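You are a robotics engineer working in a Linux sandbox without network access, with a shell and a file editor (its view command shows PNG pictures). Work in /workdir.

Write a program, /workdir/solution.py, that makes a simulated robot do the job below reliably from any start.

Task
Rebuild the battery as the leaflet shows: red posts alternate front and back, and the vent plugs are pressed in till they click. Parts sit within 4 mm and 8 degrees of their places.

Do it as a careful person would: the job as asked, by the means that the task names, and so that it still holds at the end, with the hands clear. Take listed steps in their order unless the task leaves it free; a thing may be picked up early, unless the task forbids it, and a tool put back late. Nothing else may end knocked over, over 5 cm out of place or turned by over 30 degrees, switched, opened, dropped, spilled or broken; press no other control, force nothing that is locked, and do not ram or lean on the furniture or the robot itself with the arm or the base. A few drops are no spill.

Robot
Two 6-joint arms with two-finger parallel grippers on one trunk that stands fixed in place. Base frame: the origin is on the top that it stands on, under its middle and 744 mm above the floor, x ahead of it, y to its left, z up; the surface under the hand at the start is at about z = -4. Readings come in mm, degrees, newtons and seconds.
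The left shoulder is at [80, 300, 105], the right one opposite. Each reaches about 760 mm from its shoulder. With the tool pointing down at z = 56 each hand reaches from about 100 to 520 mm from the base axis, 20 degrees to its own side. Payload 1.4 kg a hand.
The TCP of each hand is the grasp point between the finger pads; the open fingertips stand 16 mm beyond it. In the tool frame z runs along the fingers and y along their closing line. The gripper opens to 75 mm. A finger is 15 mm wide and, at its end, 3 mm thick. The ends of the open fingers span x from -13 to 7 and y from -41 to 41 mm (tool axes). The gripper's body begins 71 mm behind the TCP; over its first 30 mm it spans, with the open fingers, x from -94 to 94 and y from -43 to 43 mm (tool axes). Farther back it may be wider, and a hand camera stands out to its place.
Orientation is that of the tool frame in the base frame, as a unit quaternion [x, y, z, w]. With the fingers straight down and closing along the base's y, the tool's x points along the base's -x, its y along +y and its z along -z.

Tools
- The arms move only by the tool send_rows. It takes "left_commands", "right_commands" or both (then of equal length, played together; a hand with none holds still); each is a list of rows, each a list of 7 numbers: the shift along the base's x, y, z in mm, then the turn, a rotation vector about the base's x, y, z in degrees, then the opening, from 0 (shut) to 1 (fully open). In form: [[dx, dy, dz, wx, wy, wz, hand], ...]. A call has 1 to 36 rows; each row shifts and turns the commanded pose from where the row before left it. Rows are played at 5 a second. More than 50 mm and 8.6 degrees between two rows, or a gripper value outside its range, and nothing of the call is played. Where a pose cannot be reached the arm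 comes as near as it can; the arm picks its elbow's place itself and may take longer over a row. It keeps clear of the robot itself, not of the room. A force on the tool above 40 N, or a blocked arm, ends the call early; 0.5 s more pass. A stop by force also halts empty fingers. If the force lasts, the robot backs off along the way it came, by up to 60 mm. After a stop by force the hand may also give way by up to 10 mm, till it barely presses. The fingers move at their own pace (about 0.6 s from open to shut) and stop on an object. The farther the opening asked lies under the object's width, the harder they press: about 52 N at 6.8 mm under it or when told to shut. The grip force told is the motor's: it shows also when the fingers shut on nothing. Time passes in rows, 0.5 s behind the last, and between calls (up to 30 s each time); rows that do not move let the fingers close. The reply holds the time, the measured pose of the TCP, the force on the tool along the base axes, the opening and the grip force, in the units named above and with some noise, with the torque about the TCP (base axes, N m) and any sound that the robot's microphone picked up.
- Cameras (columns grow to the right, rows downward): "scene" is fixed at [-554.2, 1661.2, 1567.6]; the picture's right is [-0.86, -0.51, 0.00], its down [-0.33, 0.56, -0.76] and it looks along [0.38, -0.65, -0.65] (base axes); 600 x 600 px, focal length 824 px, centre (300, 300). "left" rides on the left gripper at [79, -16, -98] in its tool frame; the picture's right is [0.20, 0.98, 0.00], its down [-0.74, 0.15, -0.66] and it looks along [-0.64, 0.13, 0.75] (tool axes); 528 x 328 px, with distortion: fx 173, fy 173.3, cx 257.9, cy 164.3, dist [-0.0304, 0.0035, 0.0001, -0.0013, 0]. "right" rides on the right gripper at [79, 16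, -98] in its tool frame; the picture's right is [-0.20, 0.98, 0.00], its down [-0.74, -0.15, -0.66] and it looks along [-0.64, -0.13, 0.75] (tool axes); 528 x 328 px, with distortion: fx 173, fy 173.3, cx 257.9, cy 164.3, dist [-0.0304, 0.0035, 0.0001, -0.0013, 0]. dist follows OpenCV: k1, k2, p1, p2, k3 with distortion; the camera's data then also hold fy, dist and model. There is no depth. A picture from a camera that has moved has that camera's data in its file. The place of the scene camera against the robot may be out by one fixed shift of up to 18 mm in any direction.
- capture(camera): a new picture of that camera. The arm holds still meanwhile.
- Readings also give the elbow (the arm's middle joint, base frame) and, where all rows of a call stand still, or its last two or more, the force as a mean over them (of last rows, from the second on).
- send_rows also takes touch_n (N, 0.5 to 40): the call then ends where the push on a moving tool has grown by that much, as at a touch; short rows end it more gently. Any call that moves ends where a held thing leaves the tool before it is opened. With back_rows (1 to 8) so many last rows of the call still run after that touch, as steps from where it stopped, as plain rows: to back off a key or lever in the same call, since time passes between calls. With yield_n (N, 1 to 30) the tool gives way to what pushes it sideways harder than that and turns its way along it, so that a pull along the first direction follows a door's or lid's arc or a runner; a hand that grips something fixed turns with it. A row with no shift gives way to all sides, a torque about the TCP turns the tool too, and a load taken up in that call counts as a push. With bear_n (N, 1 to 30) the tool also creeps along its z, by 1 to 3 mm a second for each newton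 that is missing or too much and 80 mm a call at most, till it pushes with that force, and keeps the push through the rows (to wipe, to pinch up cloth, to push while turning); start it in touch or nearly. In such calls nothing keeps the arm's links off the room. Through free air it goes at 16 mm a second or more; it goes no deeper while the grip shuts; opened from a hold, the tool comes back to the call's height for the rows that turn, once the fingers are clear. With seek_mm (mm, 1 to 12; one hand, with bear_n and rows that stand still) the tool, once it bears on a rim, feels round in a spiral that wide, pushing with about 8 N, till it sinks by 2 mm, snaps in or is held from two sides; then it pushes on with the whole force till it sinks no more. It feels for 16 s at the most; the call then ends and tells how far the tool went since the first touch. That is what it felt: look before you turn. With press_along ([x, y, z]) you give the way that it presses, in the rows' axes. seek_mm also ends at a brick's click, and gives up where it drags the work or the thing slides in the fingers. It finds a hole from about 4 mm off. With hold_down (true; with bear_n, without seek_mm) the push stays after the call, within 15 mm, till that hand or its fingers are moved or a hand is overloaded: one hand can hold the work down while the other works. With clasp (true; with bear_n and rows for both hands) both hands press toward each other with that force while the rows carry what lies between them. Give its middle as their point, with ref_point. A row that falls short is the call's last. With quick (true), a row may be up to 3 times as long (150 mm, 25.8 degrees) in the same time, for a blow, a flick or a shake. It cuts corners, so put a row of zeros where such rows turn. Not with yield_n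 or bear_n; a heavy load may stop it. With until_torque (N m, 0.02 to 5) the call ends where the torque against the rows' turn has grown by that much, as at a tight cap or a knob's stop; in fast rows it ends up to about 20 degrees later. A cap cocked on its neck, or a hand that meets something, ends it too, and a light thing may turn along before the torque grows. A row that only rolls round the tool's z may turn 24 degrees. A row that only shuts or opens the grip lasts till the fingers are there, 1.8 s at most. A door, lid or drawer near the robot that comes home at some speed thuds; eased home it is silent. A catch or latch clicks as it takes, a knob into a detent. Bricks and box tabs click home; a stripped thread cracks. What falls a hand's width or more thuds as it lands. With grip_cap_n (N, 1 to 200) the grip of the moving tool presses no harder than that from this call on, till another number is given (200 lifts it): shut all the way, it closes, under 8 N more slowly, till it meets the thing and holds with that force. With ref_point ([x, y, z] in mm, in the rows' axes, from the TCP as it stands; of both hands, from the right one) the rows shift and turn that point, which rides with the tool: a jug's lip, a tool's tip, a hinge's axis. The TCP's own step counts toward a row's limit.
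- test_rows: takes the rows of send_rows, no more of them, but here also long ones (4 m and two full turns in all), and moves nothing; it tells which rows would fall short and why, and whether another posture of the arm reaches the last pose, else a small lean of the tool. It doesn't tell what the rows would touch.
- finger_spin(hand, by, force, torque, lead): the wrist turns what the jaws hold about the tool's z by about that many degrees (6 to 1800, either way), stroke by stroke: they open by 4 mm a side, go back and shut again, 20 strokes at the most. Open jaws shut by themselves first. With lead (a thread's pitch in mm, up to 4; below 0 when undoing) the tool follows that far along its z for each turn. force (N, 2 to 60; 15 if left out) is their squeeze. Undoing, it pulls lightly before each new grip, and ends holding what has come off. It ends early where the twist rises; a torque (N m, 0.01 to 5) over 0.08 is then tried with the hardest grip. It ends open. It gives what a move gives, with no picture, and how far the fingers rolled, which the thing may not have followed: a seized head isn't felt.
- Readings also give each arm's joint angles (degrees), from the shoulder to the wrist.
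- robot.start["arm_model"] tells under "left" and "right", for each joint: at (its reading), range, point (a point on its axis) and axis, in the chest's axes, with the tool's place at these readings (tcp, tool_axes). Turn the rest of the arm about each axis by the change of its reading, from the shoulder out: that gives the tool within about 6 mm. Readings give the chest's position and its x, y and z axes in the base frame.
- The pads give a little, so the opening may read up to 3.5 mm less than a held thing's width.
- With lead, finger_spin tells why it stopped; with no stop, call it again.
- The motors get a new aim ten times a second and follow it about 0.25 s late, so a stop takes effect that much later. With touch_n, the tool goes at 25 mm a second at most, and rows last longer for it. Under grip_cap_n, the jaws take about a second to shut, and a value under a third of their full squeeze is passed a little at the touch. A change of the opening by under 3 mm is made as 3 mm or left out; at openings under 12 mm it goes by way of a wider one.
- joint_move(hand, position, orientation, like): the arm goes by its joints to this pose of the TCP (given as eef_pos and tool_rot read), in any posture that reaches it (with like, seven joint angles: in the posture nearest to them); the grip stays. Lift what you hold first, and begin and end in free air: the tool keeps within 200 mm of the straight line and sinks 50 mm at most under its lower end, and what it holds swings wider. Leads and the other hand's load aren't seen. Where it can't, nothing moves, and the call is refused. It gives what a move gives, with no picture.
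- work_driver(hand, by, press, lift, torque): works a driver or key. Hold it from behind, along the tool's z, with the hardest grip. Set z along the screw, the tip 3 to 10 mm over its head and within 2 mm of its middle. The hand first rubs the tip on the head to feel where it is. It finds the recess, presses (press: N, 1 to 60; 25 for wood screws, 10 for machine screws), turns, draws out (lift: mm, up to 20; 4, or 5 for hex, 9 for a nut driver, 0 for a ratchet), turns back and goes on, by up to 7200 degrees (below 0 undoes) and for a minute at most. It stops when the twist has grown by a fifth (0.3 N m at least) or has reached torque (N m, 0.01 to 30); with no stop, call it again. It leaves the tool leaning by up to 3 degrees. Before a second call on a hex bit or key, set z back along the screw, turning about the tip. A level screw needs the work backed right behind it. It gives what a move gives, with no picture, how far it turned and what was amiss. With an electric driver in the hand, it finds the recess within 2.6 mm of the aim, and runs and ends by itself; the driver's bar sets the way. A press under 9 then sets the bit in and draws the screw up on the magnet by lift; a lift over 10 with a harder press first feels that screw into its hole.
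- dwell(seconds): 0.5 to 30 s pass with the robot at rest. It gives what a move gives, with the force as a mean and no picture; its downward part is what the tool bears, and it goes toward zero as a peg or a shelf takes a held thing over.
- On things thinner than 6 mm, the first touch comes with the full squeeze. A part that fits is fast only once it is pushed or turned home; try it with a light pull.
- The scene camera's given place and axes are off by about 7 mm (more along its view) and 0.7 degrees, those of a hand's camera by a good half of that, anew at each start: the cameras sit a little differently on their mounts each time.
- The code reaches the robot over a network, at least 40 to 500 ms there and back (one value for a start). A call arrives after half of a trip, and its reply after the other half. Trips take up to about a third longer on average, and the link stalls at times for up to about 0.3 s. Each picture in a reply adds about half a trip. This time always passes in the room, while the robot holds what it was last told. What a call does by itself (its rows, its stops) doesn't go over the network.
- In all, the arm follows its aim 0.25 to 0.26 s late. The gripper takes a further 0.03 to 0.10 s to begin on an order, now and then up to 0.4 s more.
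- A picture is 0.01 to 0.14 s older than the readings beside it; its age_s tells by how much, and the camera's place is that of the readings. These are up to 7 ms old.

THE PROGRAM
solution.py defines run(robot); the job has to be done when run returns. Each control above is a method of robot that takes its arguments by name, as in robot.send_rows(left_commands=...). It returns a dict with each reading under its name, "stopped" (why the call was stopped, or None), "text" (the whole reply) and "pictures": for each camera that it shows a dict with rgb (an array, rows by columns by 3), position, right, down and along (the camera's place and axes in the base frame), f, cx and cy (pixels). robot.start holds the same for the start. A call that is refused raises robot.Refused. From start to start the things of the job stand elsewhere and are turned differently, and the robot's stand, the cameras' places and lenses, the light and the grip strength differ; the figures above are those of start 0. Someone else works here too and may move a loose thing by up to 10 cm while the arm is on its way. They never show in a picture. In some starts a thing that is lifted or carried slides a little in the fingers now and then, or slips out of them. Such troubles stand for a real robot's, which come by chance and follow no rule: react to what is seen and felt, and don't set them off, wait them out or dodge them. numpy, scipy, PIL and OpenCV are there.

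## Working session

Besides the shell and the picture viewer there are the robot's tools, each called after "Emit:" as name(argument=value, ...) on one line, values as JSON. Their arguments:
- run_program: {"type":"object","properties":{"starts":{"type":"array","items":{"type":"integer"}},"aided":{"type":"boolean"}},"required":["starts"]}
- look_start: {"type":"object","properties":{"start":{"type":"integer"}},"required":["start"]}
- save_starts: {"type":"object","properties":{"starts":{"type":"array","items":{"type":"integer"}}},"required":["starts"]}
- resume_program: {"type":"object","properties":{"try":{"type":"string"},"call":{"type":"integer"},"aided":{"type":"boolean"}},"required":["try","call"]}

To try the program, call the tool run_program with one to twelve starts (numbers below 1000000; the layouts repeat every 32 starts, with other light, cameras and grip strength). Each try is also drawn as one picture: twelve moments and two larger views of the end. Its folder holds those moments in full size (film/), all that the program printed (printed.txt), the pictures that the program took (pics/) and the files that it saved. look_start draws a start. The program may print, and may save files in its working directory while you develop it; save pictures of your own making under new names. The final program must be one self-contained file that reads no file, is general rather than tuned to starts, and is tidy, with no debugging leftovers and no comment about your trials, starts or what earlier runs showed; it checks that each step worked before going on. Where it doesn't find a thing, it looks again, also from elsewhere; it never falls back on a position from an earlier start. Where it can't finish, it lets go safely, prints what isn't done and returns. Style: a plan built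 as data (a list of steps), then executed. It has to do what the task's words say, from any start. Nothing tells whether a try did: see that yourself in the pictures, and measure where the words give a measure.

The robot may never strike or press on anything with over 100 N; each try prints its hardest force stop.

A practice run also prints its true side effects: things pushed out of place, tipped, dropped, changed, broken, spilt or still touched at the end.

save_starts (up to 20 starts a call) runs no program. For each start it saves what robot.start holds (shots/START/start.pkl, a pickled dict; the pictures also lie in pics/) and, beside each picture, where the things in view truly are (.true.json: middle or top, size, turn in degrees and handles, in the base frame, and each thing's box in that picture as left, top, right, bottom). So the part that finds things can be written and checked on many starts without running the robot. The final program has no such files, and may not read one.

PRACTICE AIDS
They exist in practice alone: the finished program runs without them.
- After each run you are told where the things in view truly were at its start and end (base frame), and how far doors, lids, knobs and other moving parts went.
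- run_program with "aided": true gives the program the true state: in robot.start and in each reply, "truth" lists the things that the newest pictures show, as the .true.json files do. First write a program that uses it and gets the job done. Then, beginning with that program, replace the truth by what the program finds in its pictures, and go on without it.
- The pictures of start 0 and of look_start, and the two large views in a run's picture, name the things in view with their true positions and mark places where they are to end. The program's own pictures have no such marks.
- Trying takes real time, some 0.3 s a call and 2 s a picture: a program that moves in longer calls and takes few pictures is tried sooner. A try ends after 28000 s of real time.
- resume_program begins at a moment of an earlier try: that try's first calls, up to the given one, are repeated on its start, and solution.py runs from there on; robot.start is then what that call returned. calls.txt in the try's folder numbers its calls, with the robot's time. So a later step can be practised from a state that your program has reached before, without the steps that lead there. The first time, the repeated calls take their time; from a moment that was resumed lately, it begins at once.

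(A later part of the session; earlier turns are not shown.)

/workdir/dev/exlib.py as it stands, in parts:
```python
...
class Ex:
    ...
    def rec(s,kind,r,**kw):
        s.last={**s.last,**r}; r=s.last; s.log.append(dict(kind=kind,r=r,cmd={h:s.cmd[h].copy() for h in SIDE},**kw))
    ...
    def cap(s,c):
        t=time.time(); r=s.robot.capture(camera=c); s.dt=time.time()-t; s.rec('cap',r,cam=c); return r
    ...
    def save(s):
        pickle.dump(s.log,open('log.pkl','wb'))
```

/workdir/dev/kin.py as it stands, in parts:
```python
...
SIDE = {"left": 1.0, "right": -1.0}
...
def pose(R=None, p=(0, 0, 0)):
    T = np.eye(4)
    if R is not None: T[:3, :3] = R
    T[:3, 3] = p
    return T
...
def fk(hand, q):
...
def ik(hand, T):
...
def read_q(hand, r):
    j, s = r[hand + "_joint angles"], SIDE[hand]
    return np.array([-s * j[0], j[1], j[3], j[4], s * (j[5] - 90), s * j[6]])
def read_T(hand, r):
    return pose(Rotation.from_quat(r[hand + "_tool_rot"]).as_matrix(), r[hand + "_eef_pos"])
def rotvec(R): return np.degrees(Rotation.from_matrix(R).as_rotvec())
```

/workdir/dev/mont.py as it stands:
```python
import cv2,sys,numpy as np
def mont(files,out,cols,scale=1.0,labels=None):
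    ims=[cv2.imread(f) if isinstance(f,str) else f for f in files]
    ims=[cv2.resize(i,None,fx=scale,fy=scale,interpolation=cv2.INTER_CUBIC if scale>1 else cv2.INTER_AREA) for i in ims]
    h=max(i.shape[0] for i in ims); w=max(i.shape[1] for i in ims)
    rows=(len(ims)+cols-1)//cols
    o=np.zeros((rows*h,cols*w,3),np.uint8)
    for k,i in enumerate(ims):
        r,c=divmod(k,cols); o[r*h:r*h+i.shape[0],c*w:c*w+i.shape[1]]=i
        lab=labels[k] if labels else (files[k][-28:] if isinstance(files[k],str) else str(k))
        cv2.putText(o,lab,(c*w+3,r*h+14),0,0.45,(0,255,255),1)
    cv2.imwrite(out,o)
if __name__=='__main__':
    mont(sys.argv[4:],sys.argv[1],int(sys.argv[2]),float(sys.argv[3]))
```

View /workdir/view/a.png

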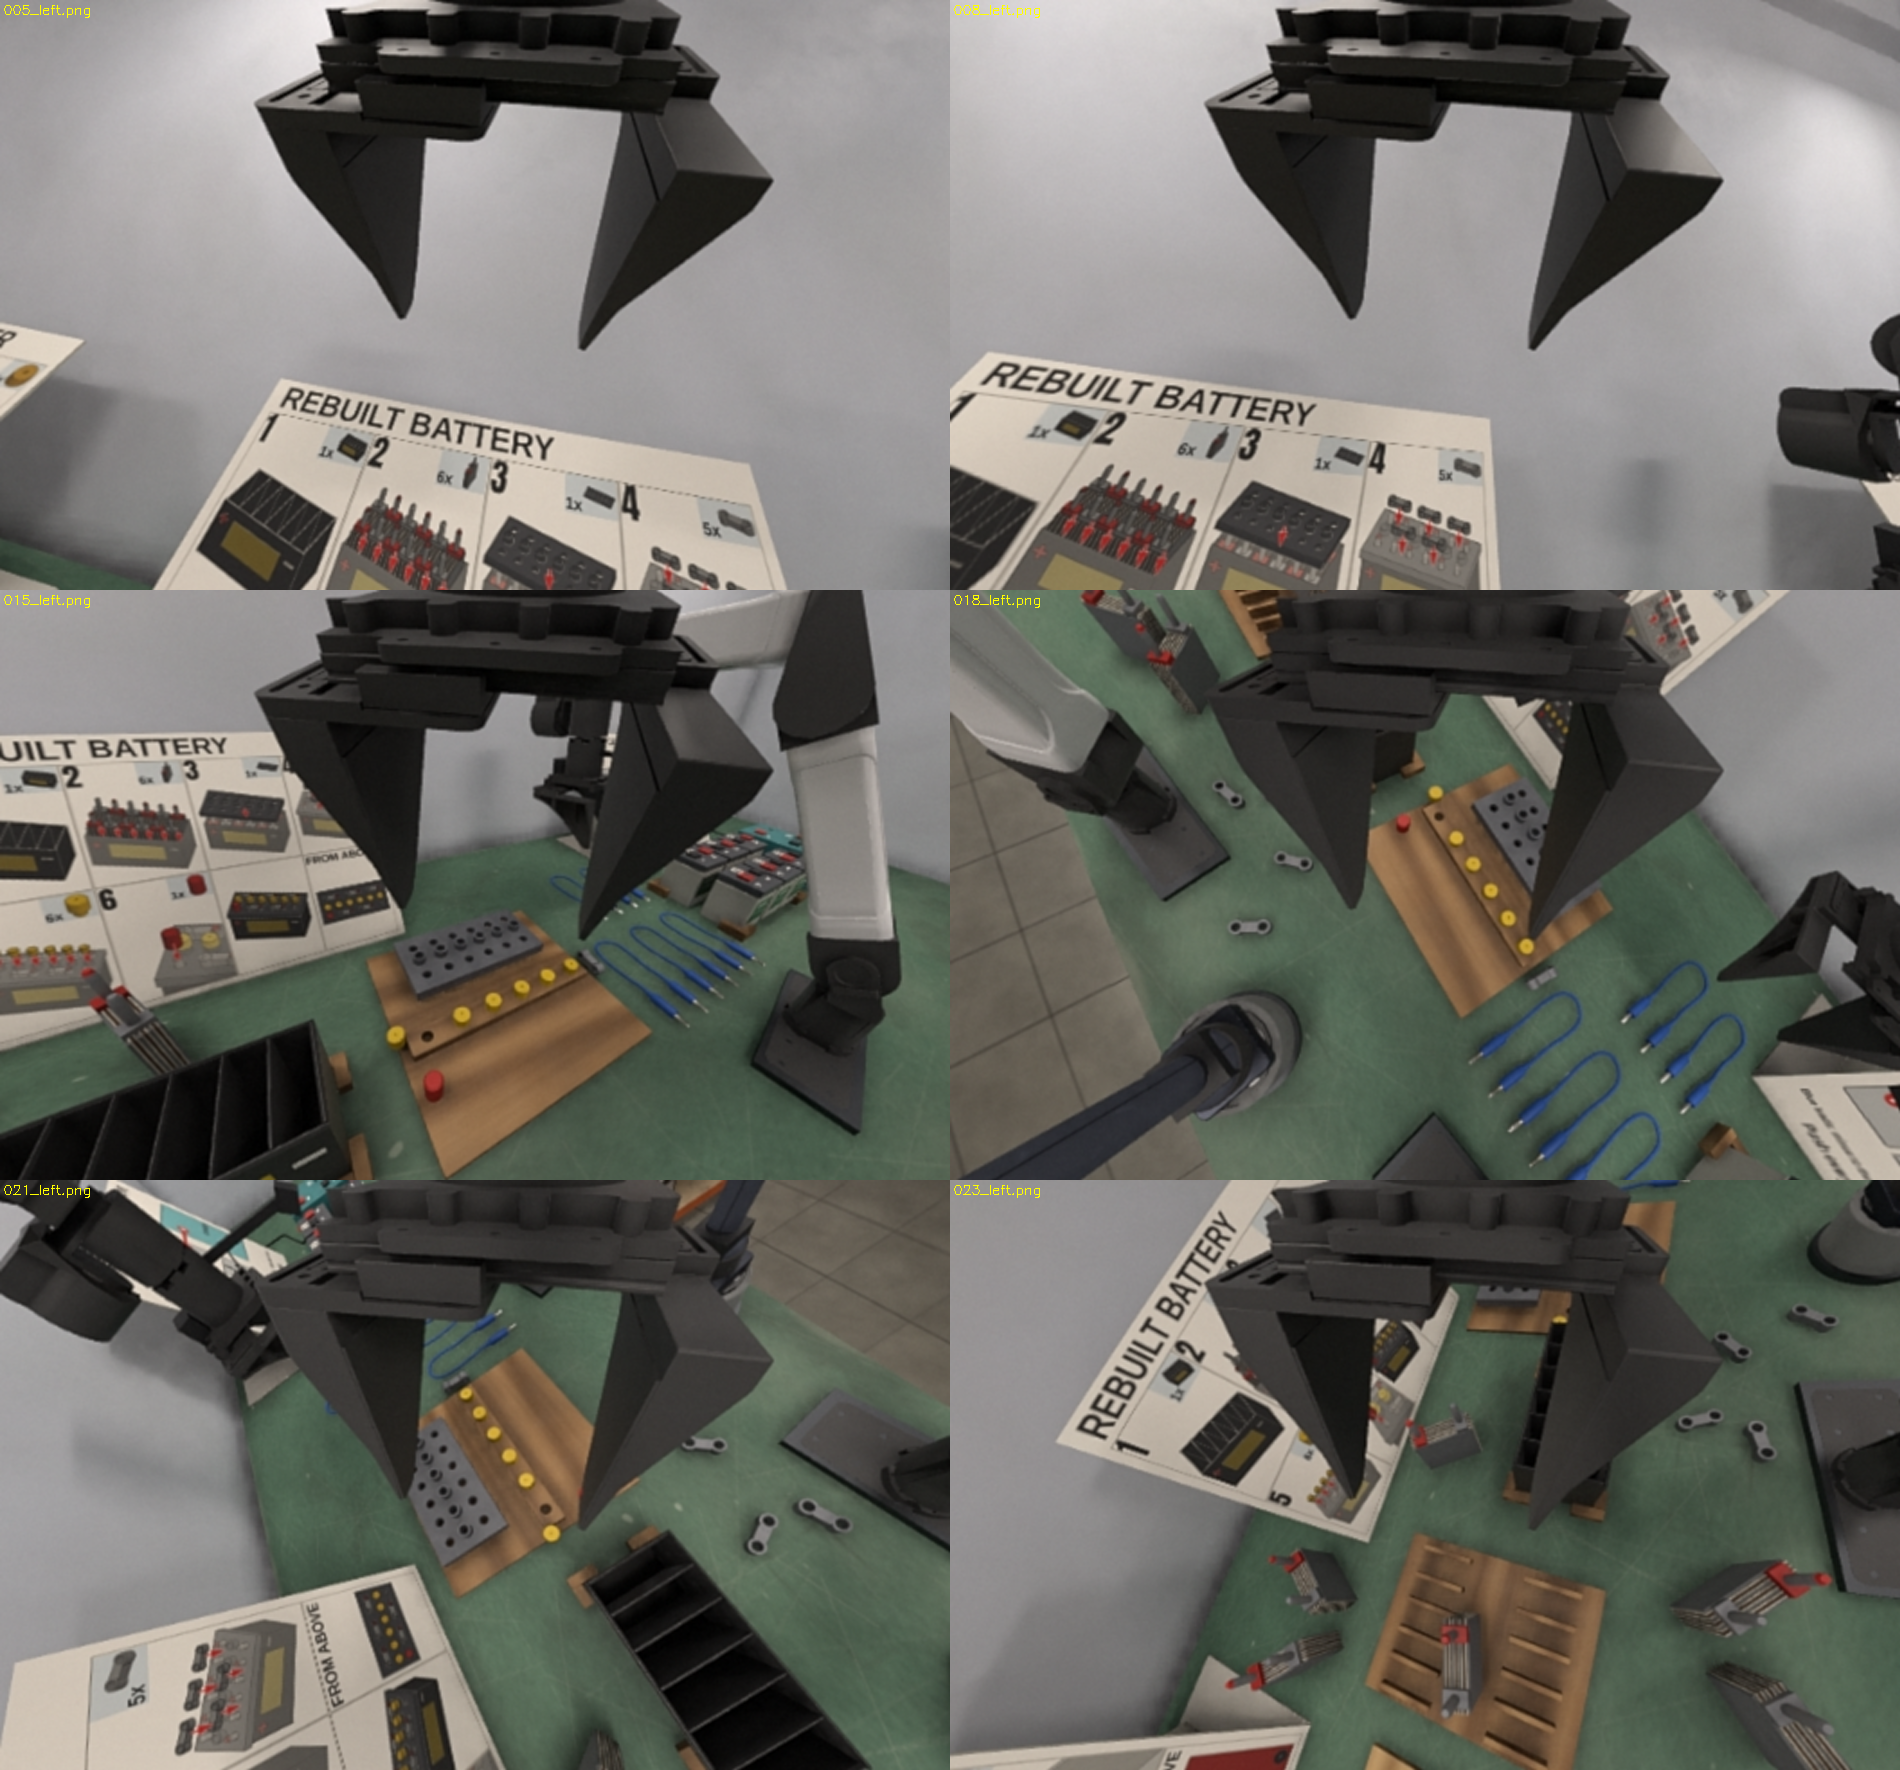

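```bash
cd /workdir; cat > dev/surv0.py <<'E'
from kin import *
np.set_printoptions(precision=2,suppress=True)
def cam(h):
    s=SIDE[h]
    R=np.array([[0.2*s,0.98,0],[-0.74,0.15*s,-0.66],[-0.64,0.13*s,0.75]]).T
    return pose(Rotation.from_matrix(R).as_matrix(),[79,-16*s,-98])
for q in ([0,-15,85,86,25,-110],[0,-25,95,86,25,-110],[0,-5,80,86,25,-110],[0,20,50,80,-25,110],[0,25,45,80,-25,112],[0,30,40,80,-25,114],[0,15,60,86,-25,110]):
  for h in SIDE:
    T=fk(h,q);C=T@cam(h)
    mid=C[:3,:3]@np.array([0,-0.38,0.92])
    print(q,h,T[:3,3]-[0,300*SIDE[h],0],C[:3,3]-[0,300*SIDE[h],0],mid,C[:3,0])
E
cd dev; python3 surv0.py
```

```text
[0, -15, 85, 86, 25, -110] left [319.42 107.75 316.97] [280.54 138.58 433.76] [ 0.36  0.11 -0.92] [ 0.93 -0.13  0.35]
[0, -15, 85, 86, 25, -110] right [319.42 107.75 316.97] [309.89 128.66 441.77] [ 0.24  0.15 -0.95] [ 0.87 -0.47  0.14]
[0, -25, 95, 86, 25, -110] left [276.17 107.75 301.23] [237.3  138.58 418.02] [ 0.36  0.11 -0.92] [ 0.93 -0.13  0.35]
[0, -25, 95, 86, 25, -110] right [276.17 107.75 301.23] [266.65 128.66 426.03] [ 0.24  0.15 -0.95] [ 0.87 -0.47  0.14]
[0, -5, 80, 86, 25, -110] left [359.82 107.75 298.31] [331.26 138.58 418.04] [ 0.28  0.11 -0.95] [ 0.96 -0.13  0.26]
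[0, -5, 80, 86, 25, -110] right [359.82 107.75 298.31] [361.2  128.66 423.46] [ 0.16  0.15 -0.97] [ 0.88 -0.47  0.07]
[0, 20, 50, 80, -25, 110] left [ 496.65 -107.75  321.3 ] [ 474.13 -128.66  444.41] [ 0.34 -0.15 -0.92] [-0.85 -0.47 -0.23]
[0, 20, 50, 80, -25, 110] right [ 496.65 -107.75  321.3 ] [ 445.78 -138.58  433.38] [ 0.45 -0.11 -0.88] [-0.89 -0.13 -0.44]
[0, 25, 45, 80, -25, 112] left [ 519.29 -107.26  313.  ] [ 499.14 -126.79  436.75] [ 0.33 -0.16 -0.93] [-0.84 -0.5  -0.21]
[0, 25, 45, 80, -25, 112] right [ 519.29 -107.26  313.  ] [ 470.92 -137.66  426.3 ] [ 0.44 -0.11 -0.88] [-0.89 -0.17 -0.43]
[0, 30, 40, 80, -25, 114] left [ 541.07 -106.71  302.85] [ 523.27 -124.81  427.18] [ 0.32 -0.16 -0.93] [-0.83 -0.53 -0.19]
[0, 30, 40, 80, -25, 114] right [ 541.07 -106.71  302.85] [ 495.2  -136.6   417.33] [ 0.43 -0.12 -0.89] [-0.89 -0.2  -0.41]
[0, 15, 60, 86, -25, 110] left [ 451.15 -107.75  290.32] [ 452.54 -128.66  415.46] [ 0.16 -0.15 -0.97] [-0.88 -0.47 -0.07]
[0, 15, 60, 86, -25, 110] right [ 451.15 -107.75  290.32] [ 422.6  -138.58  410.05] [ 0.28 -0.11 -0.95] [-0.96 -0.13 -0.26]
```

```bash
cd /workdir; cat >> dev/exlib.py <<'E'
def both(e,qs,quick=False):
    q0={h:ik(h,e.cmd[h]) for h in qs}; f=2.0 if quick else 1.0
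    for n in range(1,200):
        Ts={h:[fk(h,q0[h]+(np.array(qs[h],float)-q0[h])*i/n) for i in range(n+1)] for h in qs}
        if all(np.linalg.norm(a[:3,3]-b[:3,3])<48*f and np.linalg.norm(rotvec(a[:3,:3]@b[:3,:3].T))<8.4*f for h in qs for a,b in zip(Ts[h],Ts[h][1:])): break
    rows={h:[] for h in qs}
    for h in qs:
        for T in Ts[h][1:]+[Ts[h][-1]]:
            rows[h].append([*map(float,T[:3,3]-e.cmd[h][:3,3]),*map(float,rotvec(T[:3,:3]@e.cmd[h][:3,:3].T)),float(e.open[h])]); e.cmd[h]=T
    for k in range(0,n+1,36):
        t=time.time(); r=e.robot.send_rows(**{h+'_commands':rows[h][k:k+36] for h in qs},**({'quick':True} if quick else {})); e.dt=time.time()-t; e.rec('rows',r,hand='both')
        if r['stopped']: print('STOP',r['stopped'])
E
cat > dev/e2.py <<'E'
def run(robot):
    t0=time.time()
    e=Ex(robot)
    def go(q,cap=True):
        both(e,{h:q for h in SIDE})
        if cap:
            for h in SIDE: e.cap(h)
    go([0,0,70,80,0,0],False)
    for y in (50,25,0,-25,-50,-75): go([y,-25,95,86,25,-110])
    for y in (-60,-40,-20,0,20,40): go([y,15,55,84,25,-110])
    go([40,0,70,80,0,0],False)
    for y in (60,40,20,0,-20,-40): go([y,15,55,84,-25,110])
    for y in (-50,-25,0,25,50,75): go([y,-25,95,86,-25,110])
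    for q in ([30,5,82,86,-10,100],[10,15,72,86,10,60],[-20,0,88,86,0,30],[-35,18,70,86,-15,0],[-10,-10,98,86,10,-30],[15,10,78,86,-10,-60],[30,0,88,86,0,-100],[0,5,83,86,0,0]): go(q)
    e.save(); print('real',time.time()-t0,t0%10000)
E
cat dev/kin.py dev/exlib.py dev/e2.py > solution.py
```

```text
(no output)
```

Emit:
run_program(starts=[20,2,29], aided=true)

```text
start 20: the program ran to its end; ended at 69 s after 98 calls; force stops 0; side effects: none; picture: runs/006_start20/film.png
truly, at the start (base frame, mm): lead plate pack middle [182.0, 519.0, 46.0], turned -145.0 degrees; lead plate pack middle [482.0, 284.0, 46.0], turned 113.0 degrees; lead plate pack middle [203.0, 426.0, 46.0], turned -50.0 degrees; lead plate pack middle [624.0, 562.0, 46.0], turned 127.0 degrees; lead plate pack middle [616.0, 473.0, 46.0], turned 46.0 degrees; lead plate pack middle [430.0, 516.0, 54.0], turned 9.0 degrees; battery lid middle [413.0, -45.0, 17.0], turned -100.0 degrees; lead link middle [198.0, 237.0, -3.0], turned 17.0 degrees; lead link middle [145.0, 261.0, -3.0], turned -81.0 degrees; lead link middle [73.0, 101.0, -3.0], turned -39.0 degrees; lead link middle [298.0, -173.0, -1.0], turned -14.0 degrees; lead link middle [156.0, 137.0, -3.0], turned -54.0 degrees; plus terminal cover middle [292.0, 90.0, 8.0], turned -111.0 degrees; vent plug middle [353.0, 96.0, 8.0], turned 130.0 degrees; vent plug middle [330.0, 30.0, 10.0], turned 80.0 degrees; vent plug middle [324.0, -9.0, 10.0], turned 80.0 degrees
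truly, at the end (base frame, mm): lead plate pack middle [182.0, 519.0, 46.0], turned -145.0 degrees; lead plate pack middle [482.0, 284.0, 46.0], turned 113.0 degrees; lead plate pack middle [203.0, 426.0, 46.0], turned -50.0 degrees; lead plate pack middle [624.0, 562.0, 46.0], turned 127.0 degrees; lead plate pack middle [616.0, 473.0, 46.0], turned 46.0 degrees; lead plate pack middle [430.0, 516.0, 54.0], turned 9.0 degrees; battery lid middle [413.0, -45.0, 17.0], turned -100.0 degrees; lead link middle [198.0, 237.0, -3.0], turned 17.0 degrees; lead link middle [145.0, 261.0, -3.0], turned -81.0 degrees; lead link middle [73.0, 101.0, -3.0], turned -39.0 degrees; lead link middle [298.0, -173.0, -1.0], turned -14.0 degrees; lead link middle [156.0, 137.0, -3.0], turned -54.0 degrees; plus terminal cover middle [292.0, 90.0, 8.0], turned -111.0 degrees; vent plug middle [353.0, 96.0, 8.0], turned 130.0 degrees; vent plug middle [330.0, 30.0, 10.0], turned 80.0 degrees; vent plug middle [324.0, -9.0, 10.0], turned 80.0 degrees
real 65.8512167930603 3015.67963886261

start 2: the program ran to its end; ended at 91 s after 98 calls; force stops 0; side effects: none; picture: runs/006_start2/film.png
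truly, at the start (base frame, mm): lead plate pack middle [323.0, 201.0, 54.0], turned 170.0 degrees; lead plate pack middle [185.0, 228.0, 51.0], turned 106.0 degrees; lead plate pack middle [187.0, 6.0, 46.0], turned -137.0 degrees; lead plate pack middle [509.0, 249.0, 46.0], turned 67.0 degrees; lead plate pack middle [433.0, 32.0, 46.0], turned 79.0 degrees; lead plate pack middle [353.0, 52.0, 18.0], turned -115.0 degrees; battery lid middle [441.0, -412.0, 17.0], turned 84.0 degrees; lead link middle [144.0, -279.0, -4.0], turned -103.0 degrees; lead link middle [413.0, -41.0, -4.0], turned -162.0 degrees; lead link middle [182.0, -97.0, -4.0], turned 174.0 degrees; lead link middle [246.0, -372.0, 2.0], turned 116.0 degrees; lead link middle [172.0, -372.0, -4.0], turned -82.0 degrees; plus terminal cover middle [450.0, -230.0, 8.0], turned 36.0 degrees; vent plug middle [421.0, -89.0, 1.0], turned 90.0 degrees; vent plug middle [349.0, -294.0, 9.0], turned 92.0 degrees; vent plug middle [350.0, -334.0, 9.0], turned 92.0 degrees
truly, at the end (base frame, mm): lead plate pack middle [323.0, 201.0, 54.0], turned 170.0 degrees; lead plate pack middle [185.0, 228.0, 51.0], turned 106.0 degrees; lead plate pack middle [187.0, 6.0, 46.0], turned -137.0 degrees; lead plate pack middle [509.0, 249.0, 46.0], turned 67.0 degrees; lead plate pack middle [433.0, 32.0, 46.0], turned 79.0 degrees; lead plate pack middle [353.0, 52.0, 18.0], turned -115.0 degrees; battery lid middle [441.0, -412.0, 17.0], turned 84.0 degrees; lead link middle [144.0, -279.0, -4.0], turned -103.0 degrees; lead link middle [413.0, -41.0, -4.0], turned -162.0 degrees; lead link middle [182.0, -97.0, -4.0], turned 174.0 degrees; lead link middle [246.0, -372.0, 2.0], turned 116.0 degrees; lead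 link middle [172.0, -372.0, -4.0], turned -82.0 degrees; plus terminal cover middle [450.0, -230.0, 8.0], turned 36.0 degrees; vent plug middle [421.0, -89.0, 1.0], turned 90.0 degrees; vent plug middle [349.0, -294.0, 9.0], turned 92.0 degrees; vent plug middle [350.0, -334.0, 9.0], turned 92.0 degrees
real 77.82861804962158 3016.49178814888

start 29: the program ran to its end; ended at 76 s after 98 calls; force stops 0; side effects: none; picture: runs/006_start29/film.png
truly, at the start (base frame, mm): lead plate pack middle [423.0, 684.0, 50.0], turned -102.0 degrees; lead plate pack middle [301.0, 459.0, 31.0], turned 120.0 degrees; lead plate pack middle [-10.0, 551.0, 46.0], turned -61.0 degrees; lead plate pack middle [380.0, 418.0, 46.0], turned -71.0 degrees; lead plate pack middle [138.0, 746.0, 17.0], turned 96.0 degrees; lead plate pack middle [381.0, 492.0, 50.0], turned 149.0 degrees; battery lid middle [404.0, 65.0, 17.0], turned -84.0 degrees; lead link middle [149.0, 168.0, -3.0], turned 124.0 degrees; lead link middle [412.0, 316.0, -3.0], turned -76.0 degrees; lead link middle [104.0, -7.0, -3.0], turned 160.0 degrees; lead link middle [110.0, 99.0, -3.0], turned -80.0 degrees; lead link middle [239.0, -74.0, 3.0], turned -22.0 degrees; plus terminal cover middle [396.0, 242.0, 2.0], turned 123.0 degrees; vent plug middle [300.0, 155.0, 10.0], turned 96.0 degrees; vent plug middle [304.0, 115.0, 10.0], turned 96.0 degrees; vent plug middle [308.0, 75.0, 10.0], turned 96.0 degrees
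truly, at the end (base frame, mm): lead plate pack middle [423.0, 684.0, 50.0], turned -102.0 degrees; lead plate pack middle [301.0, 459.0, 31.0], turned 120.0 degrees; lead plate pack middle [-10.0, 551.0, 46.0], turned -61.0 degrees; lead plate pack middle [380.0, 418.0, 46.0], turned -71.0 degrees; lead plate pack middle [138.0, 746.0, 17.0], turned 96.0 degrees; lead plate pack middle [381.0, 492.0, 50.0], turned 149.0 degrees; battery lid middle [404.0, 65.0, 17.0], turned -84.0 degrees; lead link middle [149.0, 168.0, -3.0], turned 124.0 degrees; lead link middle [412.0, 316.0, -3.0], turned -76.0 degrees; lead link middle [104.0, -7.0, -3.0], turned 160.0 degrees; lead link middle [110.0, 99.0, -3.0], turned -80.0 degrees; plus terminal cover middle [396.0, 242.0, 2.0], turned 123.0 degrees; vent plug middle [300.0, 155.0, 10.0], turned 96.0 degrees; vent plug middle [304.0, 115.0, 10.0], turned 96.0 degrees; vent plug middle [308.0, 75.0, 10.0], turned 96.0 degrees; vent plug middle [313.0, 35.0, 10.0], turned 96.0 degrees
real 70.61926651000977 3016.6345975399017
```

```bash
cd /workdir; ls -la runs/*/log.pkl; df -h . | tail -1
```

```text
-rw-r--r-- 1 agent agent  5276854 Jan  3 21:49 runs/005_start20/log.pkl
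-rw-r--r-- 1 agent agent 33613611 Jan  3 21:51 runs/006_start2/log.pkl
-rw-r--r-- 1 agent agent 33613725 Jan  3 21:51 runs/006_start20/log.pkl
-rw-r--r-- 1 agent agent 33613650 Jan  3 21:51 runs/006_start29/log.pkl
/dev/vda        252G  1.7G   80G   2% /
```

```bash
cd /workdir; cat > dev/vis0.py <<'E'
from kin import *
import pickle
np.set_printoptions(precision=2,suppress=True,linewidth=200)
class V:
    def __init__(s,p,hand,r,ent=None):
        s.hand=hand; s.rgb=p['rgb']; s.K=np.array([[p['f'],0,p['cx']],[0,p.get('fy',p['f']),p['cy']],[0,0,1.]]); s.dist=np.array(p.get('dist',[0]*5),float)
        R=Rotation.from_matrix(np.array([p['right'],p['down'],p['along']]).T).as_matrix()
        s.C=pose(R,p['position']); s.r={k:v for k,v in r.items() if k!='pictures'}
        if hand in SIDE: s.q=read_q(hand,r); s.T=read_T(hand,r); s.cmd=ent['cmd'][hand] if ent else s.T
    def proj(s,P,C=None):
        C=s.C if C is None else C
        X=(np.asarray(P,float)-C[:3,3])@C[:3,:3]; z=np.maximum(X[...,2],1e-3); x=X[...,0]/z;y=X[...,1]/z
        r2=np.minimum(x*x+y*y,6);k1,k2,p1,p2,_=s.dist;g=1+k1*r2+k2*r2*r2
        return np.stack([s.K[0,0]*(x*g+2*p1*x*y+p2*(r2+2*x*x))+s.K[0,2],s.K[1,1]*(y*g+p1*(r2+2*y*y)+2*p2*x*y)+s.K[1,2]],-1)
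    def norm(s,uv):
        return cv2.undistortPointsIter(np.asarray(uv,float).reshape(-1,1,2),s.K,s.dist,None,None,(3,30,1e-9)).reshape(-1,2)
def load(d):
    log=pickle.load(open(d+'/log.pkl','rb'))
    return [V(e['r']['pictures'][e['cam']],e['cam'],e['r'],e) for e in log if e['kind']=='cap']
E
cat > dev/t1.py <<'E'
from vis0 import *
from mont import mont
vs=load('../runs/006_start29')
for h in SIDE:
    v=[v for v in vs if v.hand==h]; print(v[0].K.ravel(),v[0].dist)
    for w in v[:3]: M=np.linalg.inv(w.T)@w.C; print(M[:3,3],rotvec(M[:3,:3]), (fk(h,w.q)-w.T)[:3,3])
mont([v.rgb[...,::-1].copy() for v in vs if v.hand=='left'][:24],'../view/a.png',4,0.9)
E
cd dev; python3 t1.py
```

```text
[173.    0.  257.9   0.  173.3 164.3   0.    0.    1. ] [-0.03  0.    0.   -0.    0.  ]
[ 79.88 -16.38 -96.53] [-34.4  -27.92  74.66] [ 0.31  0.15 -0.23]
[ 80.04 -16.59 -97.05] [-34.45 -27.87  74.79] [-0.01 -0.18 -0.21]
[ 79.72 -16.35 -97.05] [-34.32 -27.9   74.69] [ 0.04  0.02 -0.07]
[173.    0.  257.9   0.  173.3 164.3   0.    0.    1. ] [-0.03  0.    0.   -0.    0.  ]
[ 77.85  16.52 -98.22] [-29.52 -36.2   96.79] [ 0.11 -0.02 -0.2 ]
[ 77.86  16.57 -97.99] [-29.42 -36.22  96.87] [-0.37 -0.16  0.32]
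[ 77.89  16.86 -98.09] [-29.46 -36.17  96.86] [-0.11 -0.19  0.15]
```

View /workdir/view/a.png

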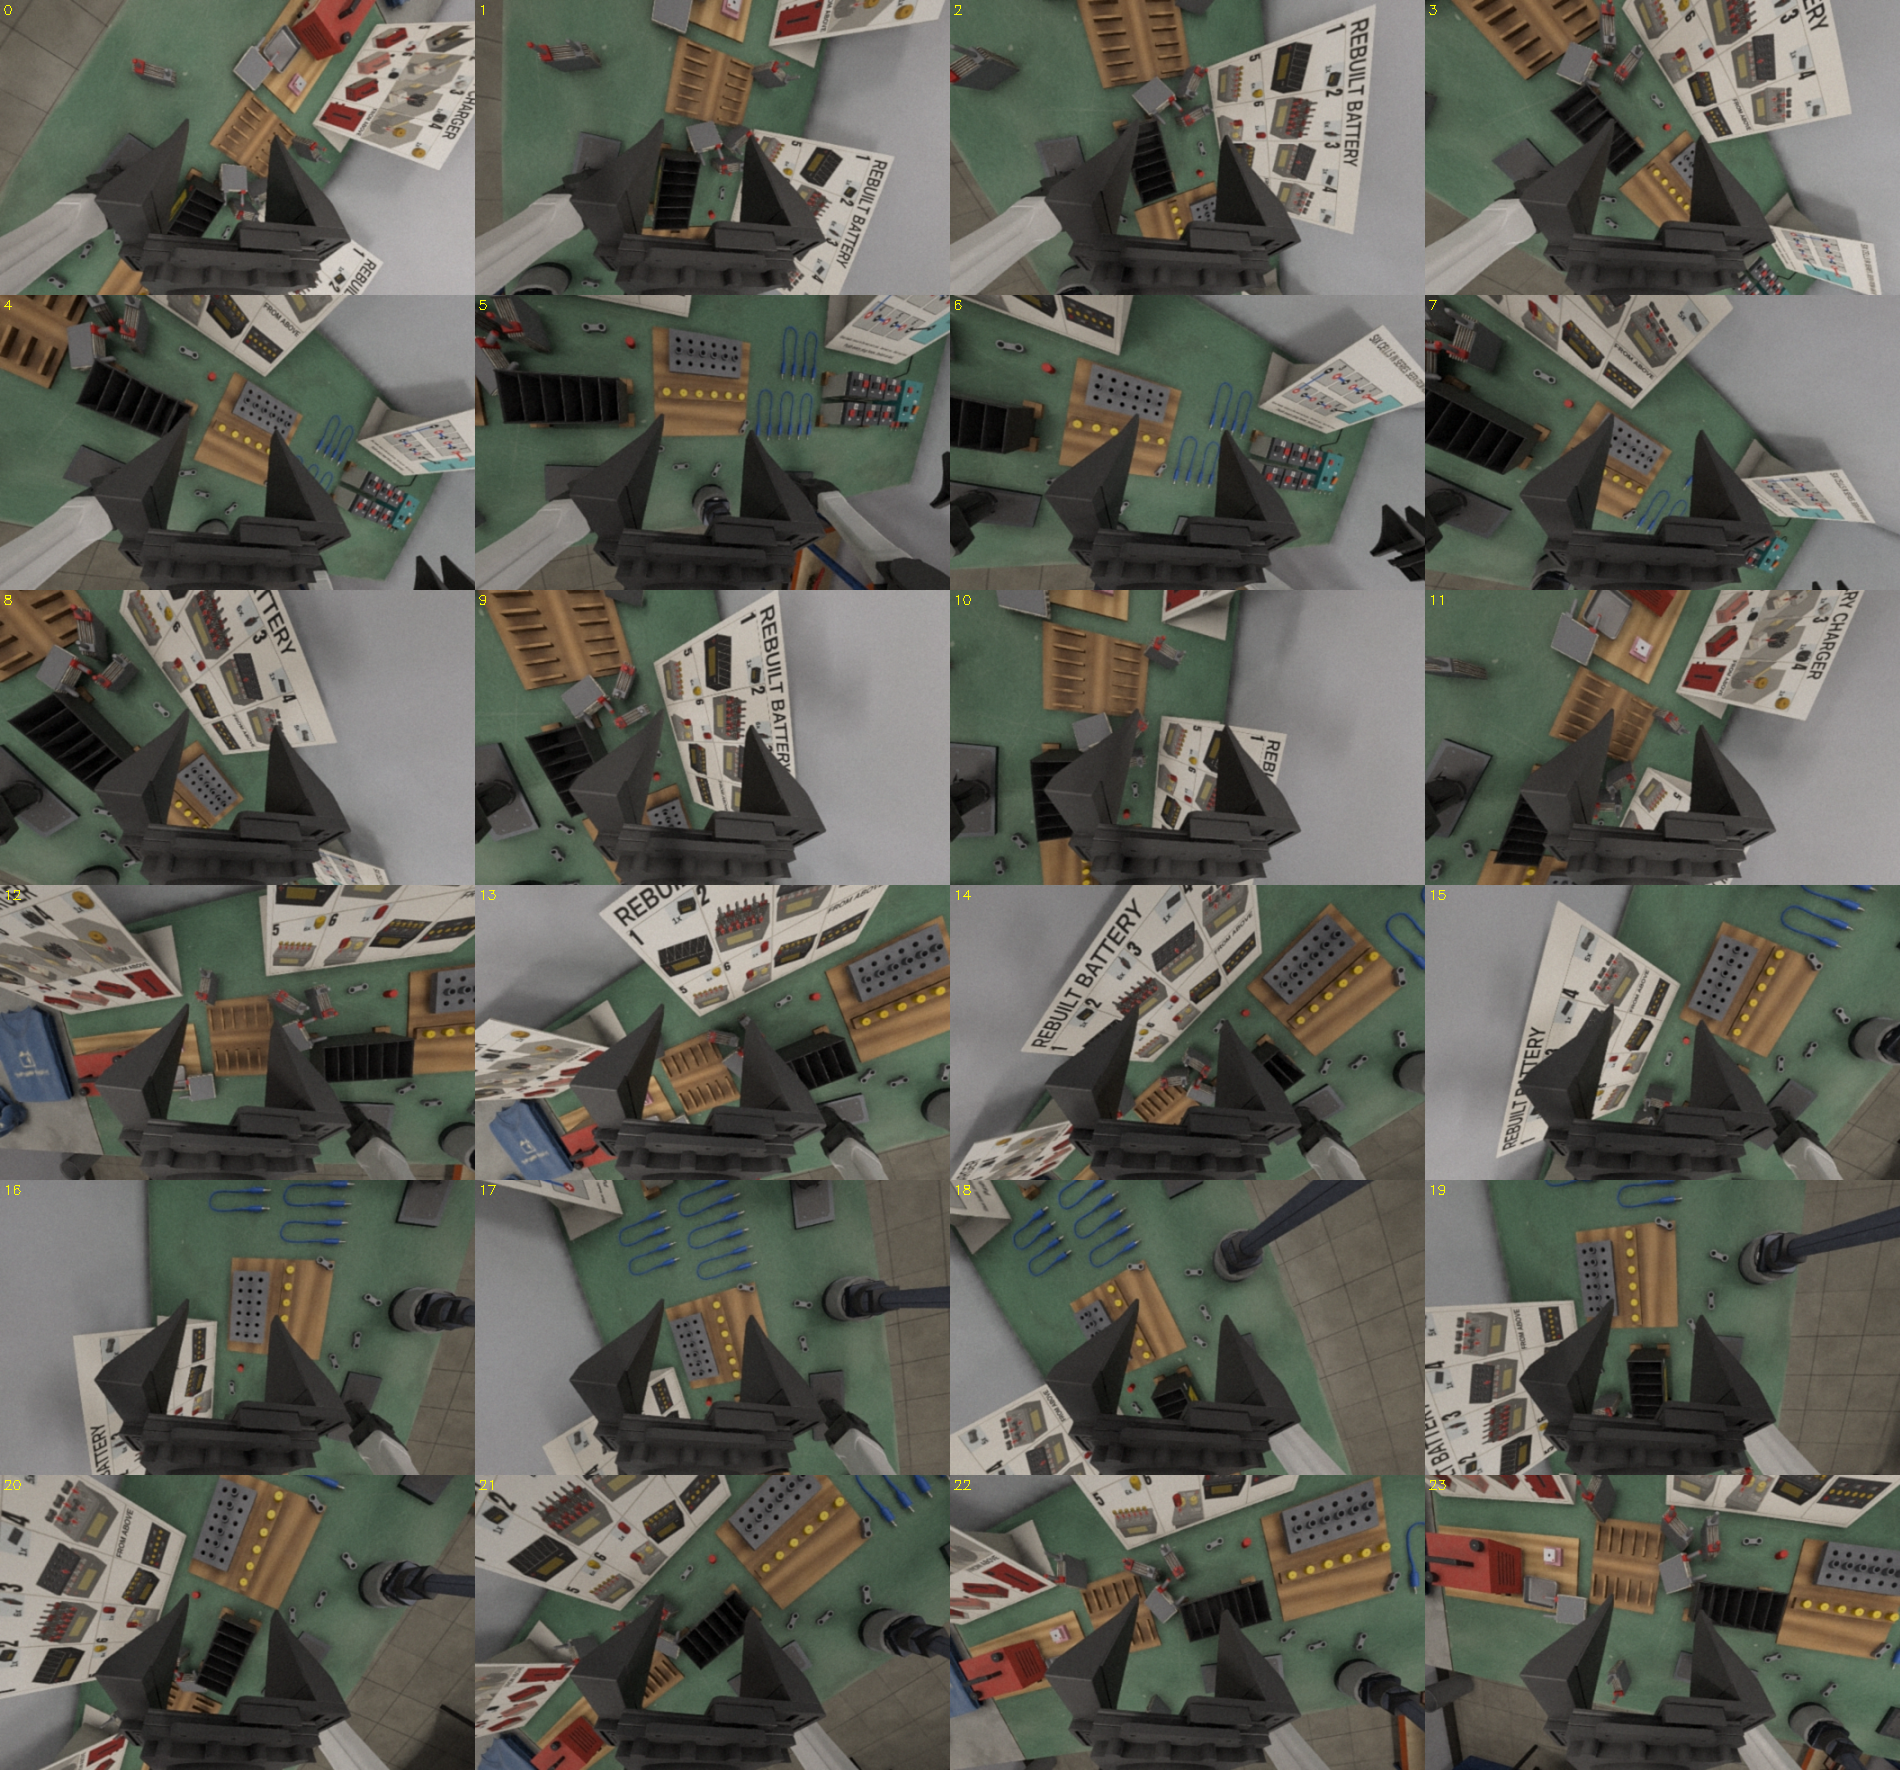

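```bash
cd /workdir; cat > dev/ba0.py <<'E'
from vis0 import *
import scipy.sparse as sp, scipy.sparse.csgraph as cg, sys
def gmask(vs):
    m={}
    for h in SIDE:
        a=np.array([v.rgb for v in vs if v.hand==h]).astype(np.float32)
        sat=a.max(3)-a.min(3); g=(a.max(3)<110)&(sat<14)
        m[h]=cv2.dilate((g.mean(0)>0.8).astype(np.uint8),np.ones((9,9)))
    return m
def feats(v,mask,res=1.5,half=330):
    c=v.C[:3,3]; g=(np.arange(2*half)-half)*res
    X,Y=np.meshgrid(c[0]-g,c[1]-g,indexing='ij'); P=np.stack([X,Y,0*X],-1)
    uv=v.proj(P).astype(np.float32)
    im=cv2.remap(cv2.cvtColor(v.rgb,cv2.COLOR_RGB2GRAY),uv[...,0],uv[...,1],cv2.INTER_CUBIC,borderMode=cv2.BORDER_REPLICATE)
    ok=cv2.erode(cv2.remap(1-mask,uv[...,0],uv[...,1],cv2.INTER_NEAREST),np.ones((9,9)))
    s=cv2.SIFT_create(1500,contrastThreshold=0.012,enable_precise_upscale=True); k=s.detect(im,ok)
    k=list({(round(p.pt[0],1),round(p.pt[1],1)):p for p in k if p.size<14}.values())
    for p in k: p.angle=0
    k,d=s.compute(im,k)
    pt=np.array([p.pt for p in k]); W=np.stack([c[0]-(pt[:,1]-half)*res,c[1]-(pt[:,0]-half)*res,0*pt[:,0]],1)
    r=W-c; r/=np.linalg.norm(r,axis=1)[:,None]
    d=np.sqrt(d/d.sum(1,keepdims=True))
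    v.ray=r@v.C[:3,:3]; v.wray=r; v.desc=d; v.W=W
def pair(a,b):
    S=a.desc@b.desc.T
    D=np.linalg.norm(a.W[:,None,:2]-b.W[None,:,:2],axis=2)
    base=b.C[:3,3]-a.C[:3,3]
    S[D>60+0.6*np.linalg.norm(base)]=0
    j=S.argmax(1); i=np.arange(len(j)); best=S[i,j]; mut=S.argmax(0)[j]==i
    S[i,j]=0; sec=S.max(1)
    ok=mut&(best>0.88)&((1-best)<0.55*(1-sec))
    i,j=i[ok],j[ok]
    if len(i)<15: return None
    E,m=cv2.findEssentialMat(a.ray[i,:2]/a.ray[i,2:],b.ray[j,:2]/b.ray[j,2:],np.eye(3),cv2.USAC_FAST,0.999,1.0/173)
    if m is None or m.sum()<15: return None
    m=m.ravel()>0
    return i[m],j[m]
def tracks(vs):
    off=np.cumsum([0]+[len(v.ray) for v in vs]); I=[];J=[]
    for a in range(len(vs)):
        for b in range(a):
            if np.linalg.norm(vs[a].C[:2,3]-vs[b].C[:2,3])>400: continue
            r=pair(vs[a],vs[b])
            if r: I+=list(r[0]+off[a]);J+=list(r[1]+off[b])
    n,lab=cg.connected_components(sp.coo_matrix((np.ones(len(I)),(I,J)),(off[-1],)*2),directed=False)
    vi=np.repeat(np.arange(len(vs)),np.diff(off)); cnt=np.bincount(lab)
    uq=np.bincount(np.unique(lab*1000+vi)//1000)
    ok=((cnt>=3)&(uq==cnt))[lab]
    return vi[ok],np.unique(lab[ok],return_inverse=True)[1],np.vstack([v.ray for v in vs])[ok]
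def skew(v):
    z=0*v[...,0]; return np.stack([np.stack([z,-v[...,2],v[...,1]],-1),np.stack([v[...,2],z,-v[...,0]],-1),np.stack([-v[...,1],v[...,0],z],-1)],-2)
def ba(vs,vi,pi,ray):
    C0=np.array([v.C for v in vs]); C=C0.copy(); n=pi.max()+1; m=len(vs)
    w=np.einsum('nij,nj->ni',C[vi,:3,:3],ray); Pm=np.eye(3)-w[:,:,None]*w[:,None]
    A=np.zeros((n,3,3));b=np.zeros((n,3));np.add.at(A,pi,Pm);np.add.at(b,pi,np.einsum('nij,nj->ni',Pm,C[vi,:3,3]));A[:,2,2]+=0.01
    X=np.linalg.solve(A,b[...,None])[...,0]
    for sc in [10,5,3,2,1,1,.6,.6,.5,.5,.5,.5,.5,.5]:
        w=np.einsum('nij,nj->ni',C[vi,:3,:3],ray); d=X[pi]-C[vi,:3,3]; L=np.linalg.norm(d,axis=1); u=d/L[:,None]
        r=(u-w)*200; e=np.linalg.norm(r,axis=1); wt=1/np.sqrt(1+(e/sc)**2)/0.4
        Jx=200*(np.eye(3)-u[:,:,None]*u[:,None])/L[:,None,None]*wt[:,None,None]
        Jc=np.concatenate([-Jx,200*skew(w)*wt[:,None,None]],2); r=r*wt[:,None]
        N=len(vi)
        Hx=np.zeros((n,3,3));np.add.at(Hx,pi,Jx.transpose(0,2,1)@Jx);Hx+=np.eye(3)*1e-3
        SX=sp.bsr_matrix((Jx,pi,np.arange(N+1)),(3*N,3*n)).tocsr(); SC=sp.bsr_matrix((Jc,vi,np.arange(N+1)),(3*N,6*m)).tocsr()
        Hi=sp.bsr_matrix((np.linalg.inv(Hx),np.arange(n),np.arange(n+1))).tocsr(); B=SC.T@SX
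        pr=np.tile([1/15.]*3+[1/0.1]*3,m)**2
        cur=np.concatenate([C[:,:3,3]-C0[:,:3,3],Rotation.from_matrix(C[:,:3,:3]@C0[:,:3,:3].transpose(0,2,1)).as_rotvec()],1).ravel()
        gx=SX.T@r.ravel()
        dc=-np.linalg.solve((SC.T@SC-B@Hi@B.T).toarray()+np.diag(pr),SC.T@r.ravel()-B@(Hi@gx)+pr*cur)
        X-= (Hi@(gx+B.T@dc)).reshape(-1,3); dc=dc.reshape(-1,6)
        C[:,:3,3]+=dc[:,:3]; C[:,:3,:3]=Rotation.from_rotvec(dc[:,3:]).as_matrix()@C[:,:3,:3]
    print('median px',np.median(e),'obs',N,'pts',n, 'perview',np.bincount(vi[e<1],minlength=m))
    return C,X,e
if __name__=='__main__':
  for d in sys.argv[1:]:
    t=time.time(); vs=load(d); M=gmask(vs)
    for v in vs: feats(v,M[v.hand])
    print(time.time()-t); vi,pi,ray=tracks(vs); print(time.time()-t)
    C,X,e=ba(vs,vi,pi,ray); print(time.time()-t)
    pickle.dump((C,X,e,vi,pi,ray),open(d+'/ba.pkl','wb'))
E
cd dev; python3 ba0.py ../runs/006_start{20,2,29}
```

```text
12.435058355331421
36.37208604812622
median px 0.2779425834583854 obs 10475 pts 2043 perview [ 72  73 129  96 205  89 237 130 184 154 130 135 144  79 202  93 197  92 177  99 203 135 140 141 213 116 219  98 176 100 210 101 184  67 171  58 138  30 202  70 264 119 270  77 279 133 239 127 146
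  86  84  44 115  93  84  51 111  60 105  47 110  62 140  98]
36.85153579711914
13.25358772277832
41.790183305740356
median px 0.2601841241457681 obs 13431 pts 2526 perview [ 65 130 130 208 203 245 218 225 245 210 209 198 257 190 167 207 174 203 191 215 191 243 121 230 228 246 255 228 132 184 183 169 219 169 222 115 116  76 210 150 276 158 307 229 298 227 194 192 146
 182  56 124 127 143 108  86 151 112 150 123 125 149 138 148]
42.42791748046875
12.392482995986938
44.59784722328186
median px 0.2750154186979414 obs 11634 pts 2333 perview [ 66 113 114 126 182 164 214 207 186 217 102 192 117 170 132 144 169 103 172 134 144 184  83 208 165 162 183 178 143 157 179 102 152 152 143 107  77  56 114 133 207 175 224 179 234 172 222 160 122
 158  81 119 101 191  98 120 101 140  99 105 106 121 108 175]
45.104095220565796
```

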